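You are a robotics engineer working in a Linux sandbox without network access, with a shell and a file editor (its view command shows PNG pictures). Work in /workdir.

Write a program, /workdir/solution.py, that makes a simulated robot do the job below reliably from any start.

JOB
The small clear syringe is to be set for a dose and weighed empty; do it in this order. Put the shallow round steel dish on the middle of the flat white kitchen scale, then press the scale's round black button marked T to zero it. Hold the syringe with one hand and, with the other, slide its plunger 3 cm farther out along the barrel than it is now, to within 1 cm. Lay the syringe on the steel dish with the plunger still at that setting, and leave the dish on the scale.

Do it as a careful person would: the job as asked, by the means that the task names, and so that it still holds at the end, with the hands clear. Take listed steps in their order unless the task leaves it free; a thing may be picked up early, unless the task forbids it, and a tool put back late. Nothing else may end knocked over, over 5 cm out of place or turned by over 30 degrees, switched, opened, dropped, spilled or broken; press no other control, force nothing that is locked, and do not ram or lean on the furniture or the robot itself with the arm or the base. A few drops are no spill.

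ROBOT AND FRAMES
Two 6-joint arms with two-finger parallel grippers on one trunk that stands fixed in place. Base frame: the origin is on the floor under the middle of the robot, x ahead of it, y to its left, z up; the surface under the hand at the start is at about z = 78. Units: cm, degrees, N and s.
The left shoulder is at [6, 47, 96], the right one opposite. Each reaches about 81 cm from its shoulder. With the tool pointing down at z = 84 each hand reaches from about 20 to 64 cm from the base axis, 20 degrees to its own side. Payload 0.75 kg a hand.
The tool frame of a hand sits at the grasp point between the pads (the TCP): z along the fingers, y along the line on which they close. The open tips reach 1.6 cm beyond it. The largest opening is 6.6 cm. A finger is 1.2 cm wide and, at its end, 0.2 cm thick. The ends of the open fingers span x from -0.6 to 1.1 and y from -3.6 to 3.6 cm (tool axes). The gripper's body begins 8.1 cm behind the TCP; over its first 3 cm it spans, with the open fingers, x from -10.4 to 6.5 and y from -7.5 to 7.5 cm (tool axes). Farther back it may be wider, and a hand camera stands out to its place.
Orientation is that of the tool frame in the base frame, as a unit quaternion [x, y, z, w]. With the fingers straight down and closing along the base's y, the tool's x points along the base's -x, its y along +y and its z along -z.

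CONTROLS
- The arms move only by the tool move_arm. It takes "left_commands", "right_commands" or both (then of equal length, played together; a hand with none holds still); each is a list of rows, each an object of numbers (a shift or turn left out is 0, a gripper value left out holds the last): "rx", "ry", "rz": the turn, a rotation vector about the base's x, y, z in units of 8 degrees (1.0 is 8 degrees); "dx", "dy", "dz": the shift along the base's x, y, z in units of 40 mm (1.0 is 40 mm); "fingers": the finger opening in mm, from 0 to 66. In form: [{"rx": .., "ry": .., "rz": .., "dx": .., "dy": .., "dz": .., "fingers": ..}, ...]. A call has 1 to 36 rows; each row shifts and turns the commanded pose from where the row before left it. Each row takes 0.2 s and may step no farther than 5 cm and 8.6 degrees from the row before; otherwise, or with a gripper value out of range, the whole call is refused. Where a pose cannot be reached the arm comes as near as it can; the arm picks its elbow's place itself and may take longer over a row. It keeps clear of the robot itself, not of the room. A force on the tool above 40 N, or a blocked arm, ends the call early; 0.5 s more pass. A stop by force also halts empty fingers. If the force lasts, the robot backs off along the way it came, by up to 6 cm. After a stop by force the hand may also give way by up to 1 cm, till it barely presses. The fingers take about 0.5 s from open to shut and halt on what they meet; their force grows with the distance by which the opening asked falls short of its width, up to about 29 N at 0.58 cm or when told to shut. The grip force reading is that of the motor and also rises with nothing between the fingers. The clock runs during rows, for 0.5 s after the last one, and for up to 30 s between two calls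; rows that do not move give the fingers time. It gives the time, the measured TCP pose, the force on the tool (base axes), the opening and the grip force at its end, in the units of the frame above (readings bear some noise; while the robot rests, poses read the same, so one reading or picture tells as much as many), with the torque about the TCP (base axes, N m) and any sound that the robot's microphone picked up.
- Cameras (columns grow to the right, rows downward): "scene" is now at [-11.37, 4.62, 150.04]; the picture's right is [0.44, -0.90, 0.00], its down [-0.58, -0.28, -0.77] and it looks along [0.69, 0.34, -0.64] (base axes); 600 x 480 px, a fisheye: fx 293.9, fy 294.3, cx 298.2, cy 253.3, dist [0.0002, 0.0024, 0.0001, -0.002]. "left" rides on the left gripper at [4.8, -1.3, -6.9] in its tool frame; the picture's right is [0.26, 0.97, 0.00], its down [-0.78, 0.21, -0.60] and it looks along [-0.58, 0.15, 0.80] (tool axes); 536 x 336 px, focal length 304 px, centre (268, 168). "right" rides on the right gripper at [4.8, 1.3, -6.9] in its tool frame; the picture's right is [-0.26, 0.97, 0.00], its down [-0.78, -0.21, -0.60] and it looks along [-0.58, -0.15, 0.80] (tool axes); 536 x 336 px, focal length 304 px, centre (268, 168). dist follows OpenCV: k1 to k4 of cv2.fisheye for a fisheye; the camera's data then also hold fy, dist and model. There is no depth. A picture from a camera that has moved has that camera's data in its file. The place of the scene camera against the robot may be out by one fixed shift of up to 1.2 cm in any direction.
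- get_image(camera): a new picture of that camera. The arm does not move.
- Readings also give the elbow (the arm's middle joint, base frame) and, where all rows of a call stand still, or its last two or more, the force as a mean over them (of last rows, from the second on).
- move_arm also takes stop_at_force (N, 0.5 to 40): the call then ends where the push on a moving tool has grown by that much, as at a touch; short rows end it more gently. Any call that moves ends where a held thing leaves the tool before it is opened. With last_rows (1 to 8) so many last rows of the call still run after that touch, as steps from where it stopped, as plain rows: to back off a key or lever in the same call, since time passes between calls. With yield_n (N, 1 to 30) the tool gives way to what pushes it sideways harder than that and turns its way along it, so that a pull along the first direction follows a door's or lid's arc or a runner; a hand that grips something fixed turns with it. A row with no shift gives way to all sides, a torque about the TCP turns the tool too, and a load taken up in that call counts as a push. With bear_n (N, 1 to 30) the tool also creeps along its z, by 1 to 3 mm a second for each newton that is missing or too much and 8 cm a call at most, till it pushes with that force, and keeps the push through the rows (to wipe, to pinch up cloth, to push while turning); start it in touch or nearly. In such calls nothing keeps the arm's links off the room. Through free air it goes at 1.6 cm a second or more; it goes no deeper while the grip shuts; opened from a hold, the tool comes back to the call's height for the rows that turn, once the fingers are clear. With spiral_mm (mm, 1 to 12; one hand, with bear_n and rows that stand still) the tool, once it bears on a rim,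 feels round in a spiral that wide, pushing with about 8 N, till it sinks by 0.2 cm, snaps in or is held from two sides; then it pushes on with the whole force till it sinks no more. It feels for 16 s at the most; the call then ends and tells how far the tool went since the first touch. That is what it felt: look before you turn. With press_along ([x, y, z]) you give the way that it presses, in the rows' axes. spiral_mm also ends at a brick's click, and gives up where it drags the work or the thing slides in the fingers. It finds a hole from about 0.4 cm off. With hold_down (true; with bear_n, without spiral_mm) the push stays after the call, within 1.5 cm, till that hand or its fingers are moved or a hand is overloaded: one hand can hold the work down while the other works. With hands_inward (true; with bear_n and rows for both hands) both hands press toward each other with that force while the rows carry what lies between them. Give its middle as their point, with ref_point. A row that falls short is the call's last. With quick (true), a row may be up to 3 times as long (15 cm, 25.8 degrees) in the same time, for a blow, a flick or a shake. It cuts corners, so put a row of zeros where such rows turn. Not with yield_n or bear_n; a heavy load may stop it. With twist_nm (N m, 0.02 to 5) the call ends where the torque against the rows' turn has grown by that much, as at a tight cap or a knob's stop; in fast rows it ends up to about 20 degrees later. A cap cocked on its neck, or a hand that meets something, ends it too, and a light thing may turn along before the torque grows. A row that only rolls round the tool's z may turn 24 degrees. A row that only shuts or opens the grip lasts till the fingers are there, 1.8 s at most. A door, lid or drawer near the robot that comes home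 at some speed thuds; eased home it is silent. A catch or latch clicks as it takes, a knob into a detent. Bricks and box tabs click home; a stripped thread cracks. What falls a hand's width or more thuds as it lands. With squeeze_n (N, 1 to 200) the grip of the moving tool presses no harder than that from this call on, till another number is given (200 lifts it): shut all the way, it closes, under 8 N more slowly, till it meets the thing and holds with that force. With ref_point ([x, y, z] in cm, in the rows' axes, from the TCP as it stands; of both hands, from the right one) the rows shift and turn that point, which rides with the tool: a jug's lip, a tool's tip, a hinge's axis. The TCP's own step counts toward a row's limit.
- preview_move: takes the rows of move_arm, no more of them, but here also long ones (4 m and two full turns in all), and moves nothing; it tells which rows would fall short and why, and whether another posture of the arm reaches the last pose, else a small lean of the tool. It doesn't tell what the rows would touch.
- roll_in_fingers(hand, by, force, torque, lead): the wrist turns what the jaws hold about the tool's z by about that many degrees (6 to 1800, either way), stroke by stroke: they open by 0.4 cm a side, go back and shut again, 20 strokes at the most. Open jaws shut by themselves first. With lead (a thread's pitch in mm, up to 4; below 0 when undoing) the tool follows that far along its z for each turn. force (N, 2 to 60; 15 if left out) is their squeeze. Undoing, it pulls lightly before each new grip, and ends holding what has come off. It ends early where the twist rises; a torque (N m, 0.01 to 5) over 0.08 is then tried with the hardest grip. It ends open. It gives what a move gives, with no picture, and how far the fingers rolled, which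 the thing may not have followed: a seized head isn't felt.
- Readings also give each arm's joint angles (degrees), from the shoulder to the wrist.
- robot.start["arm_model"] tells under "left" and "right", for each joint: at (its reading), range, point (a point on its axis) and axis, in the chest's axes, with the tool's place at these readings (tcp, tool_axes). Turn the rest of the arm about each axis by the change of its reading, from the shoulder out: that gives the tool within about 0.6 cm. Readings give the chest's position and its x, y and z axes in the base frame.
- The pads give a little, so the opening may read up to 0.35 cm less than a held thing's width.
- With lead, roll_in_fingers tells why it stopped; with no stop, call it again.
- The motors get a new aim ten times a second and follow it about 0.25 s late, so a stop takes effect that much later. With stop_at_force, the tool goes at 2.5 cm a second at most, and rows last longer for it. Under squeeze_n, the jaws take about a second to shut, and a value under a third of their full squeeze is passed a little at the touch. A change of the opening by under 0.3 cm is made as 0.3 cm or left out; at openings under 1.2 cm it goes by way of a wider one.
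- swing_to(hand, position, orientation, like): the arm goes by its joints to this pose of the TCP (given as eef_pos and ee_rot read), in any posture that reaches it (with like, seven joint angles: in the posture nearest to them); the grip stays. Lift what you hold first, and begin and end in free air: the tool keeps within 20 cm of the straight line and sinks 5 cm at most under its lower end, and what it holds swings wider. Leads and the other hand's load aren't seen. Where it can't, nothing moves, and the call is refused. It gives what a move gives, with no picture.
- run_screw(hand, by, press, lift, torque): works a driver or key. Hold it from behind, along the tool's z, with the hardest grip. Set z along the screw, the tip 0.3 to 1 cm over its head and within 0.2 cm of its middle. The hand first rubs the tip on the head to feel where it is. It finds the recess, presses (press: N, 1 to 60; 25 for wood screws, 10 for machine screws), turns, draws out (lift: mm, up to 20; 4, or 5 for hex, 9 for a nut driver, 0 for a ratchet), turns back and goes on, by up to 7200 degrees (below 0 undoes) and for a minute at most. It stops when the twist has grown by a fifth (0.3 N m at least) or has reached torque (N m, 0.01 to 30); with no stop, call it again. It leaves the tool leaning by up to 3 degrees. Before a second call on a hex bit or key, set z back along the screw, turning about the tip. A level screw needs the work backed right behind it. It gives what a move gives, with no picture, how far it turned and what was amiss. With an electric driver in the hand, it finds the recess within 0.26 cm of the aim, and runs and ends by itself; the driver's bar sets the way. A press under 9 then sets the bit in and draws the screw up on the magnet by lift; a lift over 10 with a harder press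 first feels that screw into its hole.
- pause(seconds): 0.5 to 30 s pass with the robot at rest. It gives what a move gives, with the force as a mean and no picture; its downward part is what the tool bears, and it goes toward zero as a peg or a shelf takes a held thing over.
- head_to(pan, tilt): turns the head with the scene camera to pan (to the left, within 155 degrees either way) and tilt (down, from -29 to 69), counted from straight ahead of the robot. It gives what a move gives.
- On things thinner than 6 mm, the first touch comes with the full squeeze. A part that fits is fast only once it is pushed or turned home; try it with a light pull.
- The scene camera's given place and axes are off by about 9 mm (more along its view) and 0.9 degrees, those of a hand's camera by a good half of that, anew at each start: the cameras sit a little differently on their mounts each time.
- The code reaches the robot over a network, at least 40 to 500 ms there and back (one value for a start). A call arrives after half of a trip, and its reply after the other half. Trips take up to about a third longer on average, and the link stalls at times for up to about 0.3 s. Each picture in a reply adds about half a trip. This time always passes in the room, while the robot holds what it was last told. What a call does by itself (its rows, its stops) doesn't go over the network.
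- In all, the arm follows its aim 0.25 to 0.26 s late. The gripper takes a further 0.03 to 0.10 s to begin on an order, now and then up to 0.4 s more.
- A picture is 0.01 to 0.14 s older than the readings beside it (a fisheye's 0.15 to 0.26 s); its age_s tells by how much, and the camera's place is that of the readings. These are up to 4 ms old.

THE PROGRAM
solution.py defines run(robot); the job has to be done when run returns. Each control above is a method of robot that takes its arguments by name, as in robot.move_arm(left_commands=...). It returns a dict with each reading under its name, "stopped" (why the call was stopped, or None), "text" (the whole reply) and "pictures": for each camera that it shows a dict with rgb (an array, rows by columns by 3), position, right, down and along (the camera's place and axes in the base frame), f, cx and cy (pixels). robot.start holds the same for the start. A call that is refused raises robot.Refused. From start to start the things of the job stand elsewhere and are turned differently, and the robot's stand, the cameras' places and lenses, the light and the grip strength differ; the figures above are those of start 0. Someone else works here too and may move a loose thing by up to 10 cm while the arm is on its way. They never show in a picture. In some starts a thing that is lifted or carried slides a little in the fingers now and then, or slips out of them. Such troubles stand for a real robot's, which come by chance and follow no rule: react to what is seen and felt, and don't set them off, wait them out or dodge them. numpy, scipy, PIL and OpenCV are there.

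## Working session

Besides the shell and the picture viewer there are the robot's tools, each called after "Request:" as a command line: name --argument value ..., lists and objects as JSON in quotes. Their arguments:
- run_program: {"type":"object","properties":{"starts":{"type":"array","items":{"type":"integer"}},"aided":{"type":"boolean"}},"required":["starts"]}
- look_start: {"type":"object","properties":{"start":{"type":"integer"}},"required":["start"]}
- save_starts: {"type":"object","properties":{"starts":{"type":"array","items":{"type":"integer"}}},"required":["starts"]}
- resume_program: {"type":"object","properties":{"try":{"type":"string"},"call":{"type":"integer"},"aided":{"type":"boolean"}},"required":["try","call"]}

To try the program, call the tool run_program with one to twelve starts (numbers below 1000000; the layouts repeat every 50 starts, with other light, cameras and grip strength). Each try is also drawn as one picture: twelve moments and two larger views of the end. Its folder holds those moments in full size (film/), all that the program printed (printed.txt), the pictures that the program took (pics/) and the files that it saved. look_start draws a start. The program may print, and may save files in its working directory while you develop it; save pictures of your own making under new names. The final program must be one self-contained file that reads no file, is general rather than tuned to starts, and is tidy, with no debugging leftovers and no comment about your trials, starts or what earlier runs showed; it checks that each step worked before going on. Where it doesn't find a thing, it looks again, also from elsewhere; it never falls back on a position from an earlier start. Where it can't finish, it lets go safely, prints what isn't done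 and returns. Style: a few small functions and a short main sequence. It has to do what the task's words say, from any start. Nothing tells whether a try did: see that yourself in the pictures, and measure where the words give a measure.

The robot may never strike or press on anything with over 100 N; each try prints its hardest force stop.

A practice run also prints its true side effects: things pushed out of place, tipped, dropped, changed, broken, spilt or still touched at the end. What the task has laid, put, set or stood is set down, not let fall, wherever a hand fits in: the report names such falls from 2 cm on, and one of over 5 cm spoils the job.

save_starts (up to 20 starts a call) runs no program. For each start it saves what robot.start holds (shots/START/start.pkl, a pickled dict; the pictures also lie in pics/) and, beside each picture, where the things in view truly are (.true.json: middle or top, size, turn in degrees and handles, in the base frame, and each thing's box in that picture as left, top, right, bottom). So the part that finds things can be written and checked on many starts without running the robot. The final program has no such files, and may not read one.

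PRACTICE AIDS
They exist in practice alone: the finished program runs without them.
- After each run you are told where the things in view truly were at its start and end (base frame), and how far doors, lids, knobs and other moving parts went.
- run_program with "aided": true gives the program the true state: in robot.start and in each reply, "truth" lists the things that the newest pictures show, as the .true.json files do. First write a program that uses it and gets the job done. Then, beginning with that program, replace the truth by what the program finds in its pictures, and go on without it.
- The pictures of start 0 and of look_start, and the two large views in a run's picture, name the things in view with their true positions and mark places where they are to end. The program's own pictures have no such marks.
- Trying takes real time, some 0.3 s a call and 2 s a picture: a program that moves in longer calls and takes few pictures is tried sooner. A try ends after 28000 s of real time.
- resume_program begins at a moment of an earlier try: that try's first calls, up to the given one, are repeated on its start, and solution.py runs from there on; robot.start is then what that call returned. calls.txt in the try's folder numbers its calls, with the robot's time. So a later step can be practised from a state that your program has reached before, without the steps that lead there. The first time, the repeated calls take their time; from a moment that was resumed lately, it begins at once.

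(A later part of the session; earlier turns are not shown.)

```bash
cd /workdir && cat act.py
```

```text
# ---------------------------------------------------------------- hands

class Setback(Exception):
    """A step didn't work out and has to be tried again."""


def attitude(yaw, lean):
    """Fingers down, the camera facing along yaw, then the fingers swung towards the level vector lean."""
    return (Rot.from_rotvec([lean[1], -lean[0], 0], degrees=True) * Rot.from_euler("z", yaw, degrees=True)
            * Rot.from_quat([0, 1, 0, 0]))


def with_axes(picture):
    return dict(picture, position=np.array(picture["position"]), hidden=np.zeros(picture["rgb"].shape[:2], bool),
                axes=np.array([picture["right"], picture["down"], picture["along"]]).T)


class Hand:
    """One arm. Its aim is the commanded fingertips' place, yaw and lean: (x, y, z, yaw, lean x, lean y)."""

    def __init__(self, robot, side):
        self.robot, self.side = robot, side
        self.sign = 1 if side == "left" else -1
        self.shoulder = np.array([6.0, 47.0 * self.sign, 96.0])
        self.skew, self.shift, self.rise = Rot.identity(), np.zeros(3), 0.0
        self.note(robot.start)
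        self.sent = tcp, rot = self.read
        self.aim = np.r_[self.tip, bearing(rot.apply([-1, 0, 0])), 0, 0]
        picture = with_axes(robot.start["pictures"][side])
        self.camera = dict(picture, position=rot.inv().apply(picture["position"] - tcp),
                           axes=rot.inv().as_matrix() @ picture["axes"])

    def note(self, reply):
        self.read = np.array(reply[self.side + "_eef_pos"]), Rot.from_quat(reply[self.side + "_ee_rot"])
        self.tip = self.read[0] + (self.skew * self.read[1]).apply(TIP) + [0, 0, self.rise]
        self.opening = reply[self.side + "_grip_width"]

    def play(self, rows, **options):
        for first in range(0, len(rows), 36):
            reply = self.robot.move_arm(**{self.side + "_commands": rows[first:first + 36]}, **options)
            self.note(reply)
            if reply["stopped"]:
                self.sent, self.aim[:3] = self.read, self.tip
                raise Setback(f"the {self.side} hand was stopped: {reply['stopped']}")

    def send(self, aim, pace=3.0):
        """Command a straight move, at up to pace cm a row."""
        way = aim - self.aim
        count = int(np.ceil(max(np.linalg.norm(way[:3]) / pace, np.abs(way[3:]).sum() / 7, 1)))
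        rows = []
        for stop in np.linspace(self.aim, aim, count + 1)[1:]:
            rot = attitude(stop[3], stop[4:])
            tcp, rot = stop[:3] - rot.apply(TIP) - [0, 0, self.rise], self.skew.inv() * rot
            step = np.r_[(tcp - self.sent[0]) / 4, (rot * self.sent[1].inv()).as_rotvec(degrees=True) / 8]
            parts = int(max(np.linalg.norm(step[:3]), np.linalg.norm(step[3:]))) + 1
            rows += [dict(zip(("dx", "dy", "dz", "rx", "ry", "rz"), map(float, step / parts)))] * parts
            self.sent = tcp, rot
        self.aim = np.array(aim, float)
        self.play(rows)

    def nudge(self, way, pace=1.0):
        self.send(self.aim + [*way, 0, 0, 0], pace)

    def fingers(self, opening, squeeze=200):
        self.play([{"fingers": 10.0 * opening}] * 3, squeeze_n=squeeze)

    def travel(self, tip, yaw, lean=(0, 0), level=BENCH + 10, pace=3.0):
        """Go to a pose by way of a safe level."""
        level = max(level, tip[2])
        if self.tip[2] < level - 1.5:
            self.nudge([0, 0, level + 0.5 - self.aim[2]], pace)
        self.send(np.r_[tip[:2], level, yaw, lean], pace)
        if tip[2] < level:
            self.nudge([0, 0, tip[2] - level], pace)

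    def park(self):
        self.travel(np.array([29, 35 * self.sign, 99]), 0, level=BENCH + 14)

    def creep(self, target, stride=1.5):
        """Come down on a place in short steps, steering by the readings, since the joints stick."""
        for _ in range(4 + int(abs(target[2] - self.tip[2]) / stride)):
            error = target - self.tip
            if np.linalg.norm(error[:2]) < 0.15 and error[2] > -0.15:
                break
            self.nudge([*error[:2], np.clip(error[2], -stride, stride)])

    def touch(self, target, push=0.4, doubt=0.8):
        """Come down till something near the target's height bears the hand; gives that height."""
        self.creep(target + [0, 0, doubt + 0.2])
        held_up = 0.0
        while self.tip[2] > target[2] - doubt - 0.4:
            height = self.tip[2]
            self.nudge([*(target - self.tip)[:2] * (held_up < 0.2), -0.3], 0.15)
            lack = 0.3 - (height - self.tip[2])
            held_up = held_up + lack if lack > 0.15 else 0.0
            if held_up > push + 2 * (self.tip[2] > target[2] + doubt):
                break
        if abs(self.tip[2] - target[2]) > doubt + 0.35:
            raise Setback(f"the {self.side} hand met nothing at the height it expected")
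        return self.tip[2]

    def radial(self, place):
        return bearing(place[:2] - self.shoulder[:2])

    def stretch(self, tip, lean):
        """Distance from the shoulder to the wrist."""
        return np.linalg.norm(tip - attitude(0, lean).apply([0, 0, WRIST]) - self.shoulder)

    def lean_for(self, tip):
        """The least outward lean that brings a place within easy reach, as far as the hand's body allows."""
        leans = np.arange(0, 31, 3)[:, None] * unit(self.radial(tip))
        return next((lean for lean in leans if self.stretch(tip, lean) < EASY_REACH), leans[-1])

    def look(self):
        """A picture from the hand's camera, with the camera's pose corrected."""
        picture = with_axes(self.robot.get_image(camera=self.side)["pictures"][self.side])
        rot = Rot.from_matrix(picture["axes"] @ self.camera["axes"].T)
        tcp = picture["position"] - rot.apply(self.camera["position"]) + [0, 0, self.rise]
        place = self.camera["position"] + self.shift
        return dict(picture, tcp=tcp, position=tcp + (self.skew * rot).apply(place),
                    axes=self.skew.as_matrix() @ picture["axes"],
                    hidden=finger_mask(dict(self.camera, position=place), self.opening))

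    def view(self, point, yaw=None, lean=None, gap=12.0):
        """Stand back from a point so that it shows between the open fingertips, and take a picture."""
        yaw = self.radial(point) if yaw is None else yaw
        lean = self.lean_for(point + [*-5 * unit(yaw), 10]) if lean is None else lean
        ray = attitude(yaw, lean).apply(TIP - self.camera["position"])
        self.travel(point - gap * ray / np.linalg.norm(ray), yaw, lean)
        return self.look()

    def calibrate(self, place):
        """Learn the camera's seat from the fingers and the hand's true attitude from the bench's grain."""
        pictures = []
        for offset in ((0, 0, 14), (-6, 5, 16), (1, 8, 19), (4, -2, 17), (-4, -4, 14)):
            tip = np.r_[place, BENCH] + offset * np.array([1, self.sign, 1])
            self.travel(tip, self.radial(place), self.lean_for(tip))
            pictures.append(self.look())
            if len(pictures) >= 3:
                shift, outline = camera_shift(self.camera, pictures, self.opening)
                seated = [dict(picture, position=picture["position"] + picture["axes"] @ self.camera["axes"].T @ shift)
                          for picture in pictures]
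                skew, spots = hand_skew(seated)
                if outline > 0.4 and spots > 60:
                    break
        self.shift, self.skew = shift, skew

    def feel_bench(self, place):
        """Learn the fingertips' true height by a light touch on bare bench."""
        tip = np.r_[place, BENCH]
        self.travel(tip + [0, 0, 4], self.radial(tip), self.lean_for(tip))
        self.fingers(0.5)
        error = BENCH + low_corner(self) - self.touch(tip, doubt=1.2)
        self.rise += error
        self.aim[2] += error
        self.nudge([0, 0, 8], 2)
        self.fingers(OPEN)


def low_corner(hand):
    """How far the lowest corner of the fingertips lies under their middle."""
    return np.abs((hand.skew * hand.read[1]).as_matrix()[2, :2]) @ [0.6, hand.opening / 2 + 0.1]


# ---------------------------------------------------------------- finding things

class Rig:
    """The robot's two hands and what it knows of the job."""

    def __init__(self, robot):
        self.robot = robot
        self.left, self.right = Hand(robot, "left"), Hand(robot, "right")
        self.scale = self.dish = self.syringe = self.goal = None

    def scene(self):
        return with_axes(self.robot.get_image(camera="scene")["pictures"]["scene"])

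    def clear(self, *hands):
        for hand in hands or (self.left, self.right):
            if np.abs(hand.aim[:2] - [29, 35 * hand.sign]).max() > 1:
                hand.park()

    def take(self, hand):
        """Make room for one hand."""
        self.clear(self.right if hand is self.left else self.left)
        return hand


def guesses(rig, known, signs, z, turn, step):
    """Places worth a close look: where the thing was last, where the scene camera sees its like, then everywhere."""
    if known is not None:
        yield known[:2]
    for pan, tilt in ((0, 50), (-15, 56)):
        rig.clear()
        rig.robot.head_to(pan=pan, tilt=tilt)
        rig.robot.pause(seconds=0.5)
        for pose, fit, _ in matches(rig.scene(), signs, z, np.r_[WORK_MIDDLE, 0], 28, turn, step)[:3]:
            if fit > 0.2 and pose[0] < 66:
                yield pose[:2]
    yield from grid([28, 40, 52], [-30, -18, -6, 6, 18])


def inspect(hand, place, signs, z, middle, turn, step, least):
    """The thing's pose from a centred close look near a place, and that picture; None if it isn't there."""
    for _ in range(3):
        picture = hand.view(np.r_[place, z])
        found = matches(picture, signs, z, np.r_[place, 0], 8, turn, step)
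        if not found or found[0][1] < 0.8 * least:
            return None
        pose, fit, sight = found[0]
        if fit > least and sight > 0.6 and np.linalg.norm(on(pose, middle) - place) < 2.5:
            return pose
        place = on(pose, middle)
    return None


def find_scale(rig):
    for place in guesses(rig, rig.scale, scale_signs, SCALE_TOP, 180, (1.2, 8)):
        pose = inspect(rig.take(rig.left), place, scale_signs, SCALE_TOP, (0, 0), 180, (1, 8), 0.65)
        if pose is not None:
            rig.scale = pose
            return
    raise Setback("the scale wasn't found")


def ground(rig, place):
    """Height of what a thing at this place lies on: the scale or the bench."""
    offset = place[:2] - rig.scale[:2]
    inside = np.abs([offset @ unit(rig.scale[2]), offset @ unit(rig.scale[2] + 90)]) < SCALE_HALF
    return SCALE_TOP if inside.all() else BENCH


def dish_grip(hand, place, z):
    """Fingertips' place, yaw and lean that pinch the dish's wall on the side nearest the shoulder."""
    outward = hand.radial(place)
    radius = DISH_RADIUS - PINCH * np.tan(np.radians(DISH_SLOPE))
    tip = np.r_[place[:2] - radius * unit(outward), z + DISH_HEIGHT - PINCH]
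    return tip, outward + 90 * hand.sign, DISH_SLOPE * unit(outward)


def reaches_dish(hand, place):
    tip, _, lean = dish_grip(hand, place, BENCH + 3)
    return hand.stretch(tip, lean) < FULL_REACH


def find_dish(rig):
    """Sets the dish's pose, and gives the hand that saw it and can reach it."""
    for place in guesses(rig, rig.dish, dish_signs, BENCH + DISH_HEIGHT, 0, (0.5, 5)):
        hand = rig.take(rig.left if reaches_dish(rig.left, place) else rig.right)
        pose = inspect(hand, place, dish_signs, ground(rig, place) + DISH_HEIGHT, (0, 0), 0, (0.3, 5), 0.5)
        if pose is not None:
            rig.dish = pose
            return hand
    raise Setback("the dish wasn't found")


def find_syringe(rig):
    """Sets the syringe's pose, and gives the hand that saw it."""
    known = None if rig.syringe is None else on(rig.syringe, MIDDLE)
    for place in guesses(rig, known, bar_signs, BENCH + BARREL_RADIUS, 90, (0.5, 7.5)):
        hand = rig.take(rig.right if place[1] < 3 else rig.left)
        pose = inspect(hand, place, syringe_signs, ground(rig, place) + BARREL_RADIUS, MIDDLE, 180, (0.45, 6), 0.65)
        if pose is not None:
            rig.syringe = pose
            return hand
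    raise Setback("the syringe wasn't found")


def confirm(hand, pose, signs, z, turn, least, radius=1.5):
    """The thing's pose as seen from where the hand is now; a setback if it is no longer there."""
    found = matches(hand.look(), signs, z, pose, radius, turn, (0.25, 4))
    if not found or found[0][1] < least or found[0][2] < 0.15:
        raise Setback("a thing is no longer where it was seen")
    return found[0][0]


def bare_spot(rig, outline, cost, ignore=None):
    """The place with most bare bench round an outline, less a cost, as the scene camera shows it."""
    rig.clear()
    view = TopView(rig.scene(), BENCH, WORK_MIDDLE, 36)
    light, grey = cv2.split(np.nan_to_num(view.image, nan=-9))
    edges = cv2.morphologyEx(light, cv2.MORPH_BLACKHAT, np.ones((15, 15)))
    taken = ((light < -1.5) | (edges > 0.3)).astype(np.uint8)
    corners = [on(rig.scale, corner) for corner in np.array([[1, 1], [1, -1], [-1, -1], [-1, 1]]) * SCALE_HALF]
    cv2.fillPoly(taken, [np.int32((corners - view.corner) / view.cell)], 1)
    if ignore is not None:
        ends = np.int32(([on(ignore, (-3, 0)), on(ignore, (HEAD, 0))] - view.corner) / view.cell)
        cv2.line(taken, ends[0], ends[1], 0, int(9 / view.cell))
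    room = cv2.distanceTransform(1 - taken, cv2.DIST_L2, 5) * view.cell
    places = grid(np.arange(27, 52.0), np.arange(-25, 36.0))
    clearance = np.nan_to_num(lookup(room, (places[:, None] + outline - view.corner) / view.cell)).min(1)
    return places[np.argmax(np.minimum(clearance, 7) - [cost(place) for place in places])]


# ---------------------------------------------------------------- the job

def prepare(rig):
    """Calibrate both hands and find the scale."""
    for hand in (rig.left, rig.right):
        hand.fingers(OPEN)
    for hand in (rig.right, rig.left):
        rig.take(hand).calibrate(np.array([32, 12 * hand.sign - 4]))
    find_scale(rig)
    for hand in (rig.right, rig.left):
        spot = bare_spot(rig, np.zeros((1, 2)), lambda place: 0.3 * abs(hand.stretch(np.r_[place, BENCH], (0, 0)) - 48)
                         + 0.1 * abs(place[1] + 5))
        hand.feel_bench(spot)


def move_dish(rig, hand, goal):
    """Carry the dish by its wall to a place and set it down there."""
    z = ground(rig, rig.dish)
    tip, yaw, lean = dish_grip(hand, rig.dish, z)
    hand.travel(tip + [0, 0, 4], yaw, lean)
    rig.dish = confirm(hand, rig.dish, dish_signs, z + DISH_HEIGHT, 0, 0.4)
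    hand.fingers(3.2)
    hand.creep(dish_grip(hand, rig.dish, z)[0])
    hand.fingers(0)
    held = hand.tip[2] - z
    rig.dish = np.r_[goal, 0]
    tip, yaw, lean = dish_grip(hand, goal, ground(rig, goal))
    tip[2] = ground(rig, goal) + held
    hand.travel(tip + [0, 0, 2.5], yaw, lean, level=SCALE_TOP + held + 2.5, pace=1.5)
    hand.touch(tip, push=0.3, doubt=0.6)
    hand.fingers(3.2)
    hand.nudge(attitude(yaw, lean).apply([0, 0, -7]))
    hand.fingers(OPEN)


def dish_on_scale(rig):
    for _ in range(4):
        find_scale(rig)
        hand, goal = find_dish(rig), on(rig.scale, PAN)
        if np.linalg.norm(rig.dish[:2] - goal) < 1.0:
            return
        if not reaches_dish(hand, goal):
            goal = bare_spot(rig, ring(3, 8), lambda place: 9 * (2 - reaches_dish(rig.left, place - [0, 4]) - reaches_dish(hand, place)))
        move_dish(rig, hand, goal)
    raise Setback("the dish isn't on the middle of the scale")


def shows_zero(rig):
    for gap in (9, 12):
        picture = rig.left.view(np.r_[on(rig.scale, (8.6, 2)), SCALE_TOP], gap=gap)
        zero = reads_zero(picture, rig.scale)
        if zero is not None:
            return zero
    raise Setback("the display can't be read")


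def tare(rig):
    hand = rig.take(rig.left)
    shows_zero(rig)
    for push in (0.5, 0.9, 1.4):
        z = SCALE_TOP + BUTTON_HEIGHT
        button = np.r_[on(rig.scale, BUTTON), 0]
        tip = np.r_[button[:2], z]
        hand.travel(tip + [0, 0, 3.5], hand.radial(tip), hand.lean_for(tip))
        hand.fingers(0, squeeze=5)
        tip[:2] = confirm(hand, button, button_signs, z, 0, 0.5)[:2]
        hand.touch(tip, push)
        hand.nudge([0, 0, 6])
        hand.fingers(OPEN)
        if shows_zero(rig):
            return
    raise Setback("the scale doesn't show zero")


def grip_syringe(rig, hand, along, yaw, lean, seen=None):
    """Close a hand on the lying syringe at a point along it."""
    z = ground(rig, on(rig.syringe, MIDDLE))
    hand.travel(np.r_[on(rig.syringe, (along, 0)), z + 4.5], yaw, lean)
    rig.syringe = confirm(hand, rig.syringe, syringe_signs, z + BARREL_RADIUS, 12, 0.5)
    hand.fingers(3.8)
    slant = 0.55 * np.tan(np.radians(lean))
    hand.touch(np.r_[on(rig.syringe, (along, 0)) + slant, z + low_corner(hand)])
    hand.fingers(0, squeeze=SQUEEZE)
    if not 0.8 < hand.opening < 2.1:
        raise Setback("the fingers didn't close on the syringe")


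def let_go(hand):
    hand.fingers(3.8)
    hand.nudge([0, 0, 7], 1.5)
    hand.fingers(OPEN)


def stage_syringe(rig):
    """Lay the syringe where both hands can work on it, with its plunger towards the right hand."""
    hand = find_syringe(rig)
    spot = bare_spot(rig, grid([0], np.linspace(-11, 3, 8)), stage_cost(rig), ignore=rig.syringe)
    stage = np.r_[spot, STAGE_YAW]
    start, end = (np.r_[on(pose, BALANCE), BENCH] for pose in (rig.syringe, stage))
    turn = (STAGE_YAW - rig.syringe[2]) % 360
    yaw, turn = min(((rig.syringe[2] + 180 * half, turn - 360 * back) for half in range(-3, 4) for back in (0, 1)),
                    key=lambda way: max(abs(way[0] - hand.radial(start)), abs(sum(way) - hand.radial(end))))
    grip_syringe(rig, hand, BALANCE[0], yaw, hand.lean_for(start))
    rig.syringe = stage
    hand.travel(end + [0, 0, 3], yaw + turn, hand.lean_for(end), level=BENCH + 5, pace=1.5)
    hand.touch(end + [0, 0, low_corner(hand)])
    let_go(hand)


def stage_cost(rig):
    def cost(spot):
        holding = rig.left.stretch(np.r_[spot, BENCH], HOLD_LEAN)
        pulling = rig.right.stretch(np.r_[spot - [0, HEAD], BENCH], PULL_LEAN)
        return max(holding - 54, 0) + max(pulling - 52, 0) + 0.5 * max(30 - spot[0], 0) + 0.01 * holding
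    return cost


def measure(rig):
    """Look straight down on the staged syringe: sets its pose, and gives the plunger's setting."""
    z, hand = BENCH + BARREL_RADIUS, rig.right
    for gap in (12, 14):
        picture = hand.view(np.r_[on(rig.syringe, (2.5, 0)), z], rig.syringe[2] + 180, -PULL_TILT * unit(rig.syringe[2]), gap)
        found = matches(picture, syringe_signs, z, rig.syringe, 4, 24, (0.4, 4))
        if found and found[0][1] > 0.65:
            rig.syringe = found[0][0]
            setting = plunger_setting(picture, rig.syringe, z)
            if setting is not None:
                return setting
    raise Setback("the plunger's setting can't be seen")


def slide_plunger(rig, by):
    """The left hand holds the barrel while the right one slides the plunger."""
    left, right = rig.left, rig.right
    right.nudge([*8 * unit(rig.syringe[2]), 3], 3)
    grip_syringe(rig, left, -0.3, rig.syringe[2] + 360 * 0 + 180 - 360 * 0 + 0, HOLD_TILT * unit(rig.syringe[2]))
```

```bash
cd /workdir && cat mont.py && cat pnp.py && ls runs v start0/pics && cat solution.py | head -80
```

```text
import sys,cv2,numpy as np
out=sys.argv[1]; cols=int(sys.argv[2]); sc=float(sys.argv[3]); fs=sys.argv[4:]
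ims=[]
for f in fs:
    im=cv2.imread(f); im=cv2.resize(im,None,fx=sc,fy=sc,interpolation=cv2.INTER_AREA if sc<1 else cv2.INTER_CUBIC)
    cv2.putText(im,'/'.join(f.split('/')[-3:]).replace('pics/','')[-32:],(3,14),0,0.45,(0,255,255),1); ims.append(im)
H=max(i.shape[0] for i in ims);W=max(i.shape[1] for i in ims)
rows=(len(ims)+cols-1)//cols
M=np.zeros((rows*H,cols*W,3),np.uint8)
for k,i in enumerate(ims): M[k//cols*H:k//cols*H+i.shape[0],k%cols*W:k%cols*W+i.shape[1]]=i
cv2.imwrite(out,M)
# offline only: true camera pose of a hand picture from the bench map
import pickle,numpy as np,cv2
from mkmap import feats
from scipy.spatial.transform import Rotation as Rot
PTS,DES=pickle.load(open('/workdir/map.pkl','rb'))
K=np.array([[304,0,267.5],[0,304,167.5],[0,0,1.]])
def true_pose(pic,scale_xy):
    P=PTS+[scale_xy[0],scale_xy[1],0]; R=np.array([pic['right'],pic['down'],pic['along']]).T; p=np.array(pic['position'])
    uv,de=feats(pic['rgb'])
    if de is None or len(de)<10: return None
    q=(P-p)@R; pu=q[:,:2]/np.maximum(q[:,2:],1e-3)*304+[267.5,167.5]
    k=np.where((abs(pu[:,0]-268)<340)&(abs(pu[:,1]-168)<240))[0]
    if len(k)<10: return None
    mask=(np.linalg.norm(uv[:,None]-pu[k][None],axis=2)<70).astype('uint8')
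    m=np.array([(x[0].queryIdx,k[x[0].trainIdx]) for x in cv2.BFMatcher().knnMatch(de,DES[k],k=1,mask=mask) if len(x) and x[0].distance<260])
    if len(m)<10: return None
    H,inl=cv2.findHomography(P[m[:,1],:2],uv[m[:,0]],cv2.RANSAC,2.0,maxIters=5000)
    if H is None or inl.sum()<14: return None
    m=m[inl[:,0]>0]
    ok,rv,tv=cv2.solvePnP(P[m[:,1]],uv[m[:,0]],K,None,Rot.from_matrix(R.T).as_rotvec().reshape(3,1),(-R.T@p).reshape(3,1),True)
    Rt=Rot.from_rotvec(rv.ravel()).as_matrix().T
    return Rt,-Rt@tv.ravel(),len(m)
runs:
003_start0
004_start1
004_start2
004_start3
004_start5

start0/pics:
000_left.json
000_left.png
000_right.json
000_right.png
000_scene.json
000_scene.png

v:
a.png
b.png
c.png
import numpy as np, pickle
from scipy.spatial.transform import Rotation as Rot
np.set_printoptions(precision=2,suppress=True,linewidth=200)
def T(r,n): return [t for t in r['truth'] if t['name']==n][0]
def ori(yaw,lean): return Rot.from_rotvec([lean[1],-lean[0],0],degrees=True)*Rot.from_euler('z',yaw,degrees=True)*Rot.from_quat([0,1,0,0])
LOG=[]
class A:
    def __init__(s,robot,h):
        s.r=robot;s.h=h;s.p=np.array(robot.start[h+'_eef_pos']);s.R=Rot.from_quat(robot.start[h+'_ee_rot']);s.yaw=0;s.lean=np.zeros(2)
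        s.S=np.array([6,47 if h=='left' else -47,96.])
    def go(s,p,yaw=None,lean=None,f=None,step=3,pic=False,**k):
        yaw=s.yaw if yaw is None else yaw; lean=s.lean if lean is None else np.array(lean,float); p=np.array(p,float)
        n=int(max(1,np.ceil(np.linalg.norm(p-s.p)/step),np.ceil((abs(yaw-s.yaw)+np.linalg.norm(lean-s.lean))/7)))
        rows=[];d=(p-s.p)/n
        for i in range(1,n+1):
            R=ori(s.yaw+(yaw-s.yaw)*i/n,s.lean+(lean-s.lean)*i/n); w=(R*s.R.inv()).as_rotvec(degrees=True); s.R=R
            row=dict(zip(('dx','dy','dz','rx','ry','rz'),map(float,[*d/4,*w/8])))
            if f is not None: row['fingers']=f
            rows.append(row)
        for i in range(0,n,36): o=s.r.move_arm(**{s.h+'_commands':rows[i:i+36]},**k)
        s.p=p;s.yaw=yaw;s.lean=lean
        if o['stopped']: print(o['stopped'])
        LOG.append(dict(h=s.h,p=p,q=s.R.as_quat(),o={k:v for k,v in o.items() if k not in('pictures','truth')},pic=s.r.get_image(camera=s.h)['pictures'][s.h] if pic else None))
        return o
def run(robot):
    rng=np.random.default_rng(int(robot.start['left_eef_pos'][0]*100))
    L=A(robot,'left');R=A(robot,'right')
    L.go([33,30,101],pic=True);R.go([33,-30,101],pic=True)
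    robot.head_to(pan=0,tilt=50); robot.pause(seconds=.5)
    o=robot.get_image(camera='scene')
    sy=np.array(T(o,'syringe')['centre']); di=np.array(T(o,'screw dish')['centre']); sc=np.array(T(o,'kitchen scale')['centre'])
    for a,cs in ((R,[sy]*9+[di]*2),(L,[di]*5+[sc]*3+[(sy+di)/2]*3)):
        for c in cs:
            for _ in range(200):
                p=c+np.r_[rng.uniform(-3,3,2),rng.uniform(7,16)]
                hd=np.degrees(np.arctan2(*(p-a.S)[1::-1])); yaw=hd+rng.uniform(-145,145); lean=rng.uniform(-25,25,2)
                if np.linalg.norm(lean)<30 and np.linalg.norm(p-20*ori(yaw,lean).apply([0,0,1])-a.S)<57: break
            else: continue
            a.go(np.r_[a.p[:2],max(a.p[2],93)]); a.go(np.r_[p[:2],max(p[2],93)],yaw,lean)
            a.go(p,pic=True)
            a.go(p+rng.uniform(-1,1,3)); a.go(p+rng.uniform(-1.5,1.5,3),pic=rng.random()<.4)
        a.go(np.r_[a.p[:2],98]); a.go([33,30 if a is L else -30,101],0,[0,0])
    pickle.dump(dict(log=LOG,model=robot.start['arm_model'],truth=o['truth']),open('log.pkl','wb'))
```

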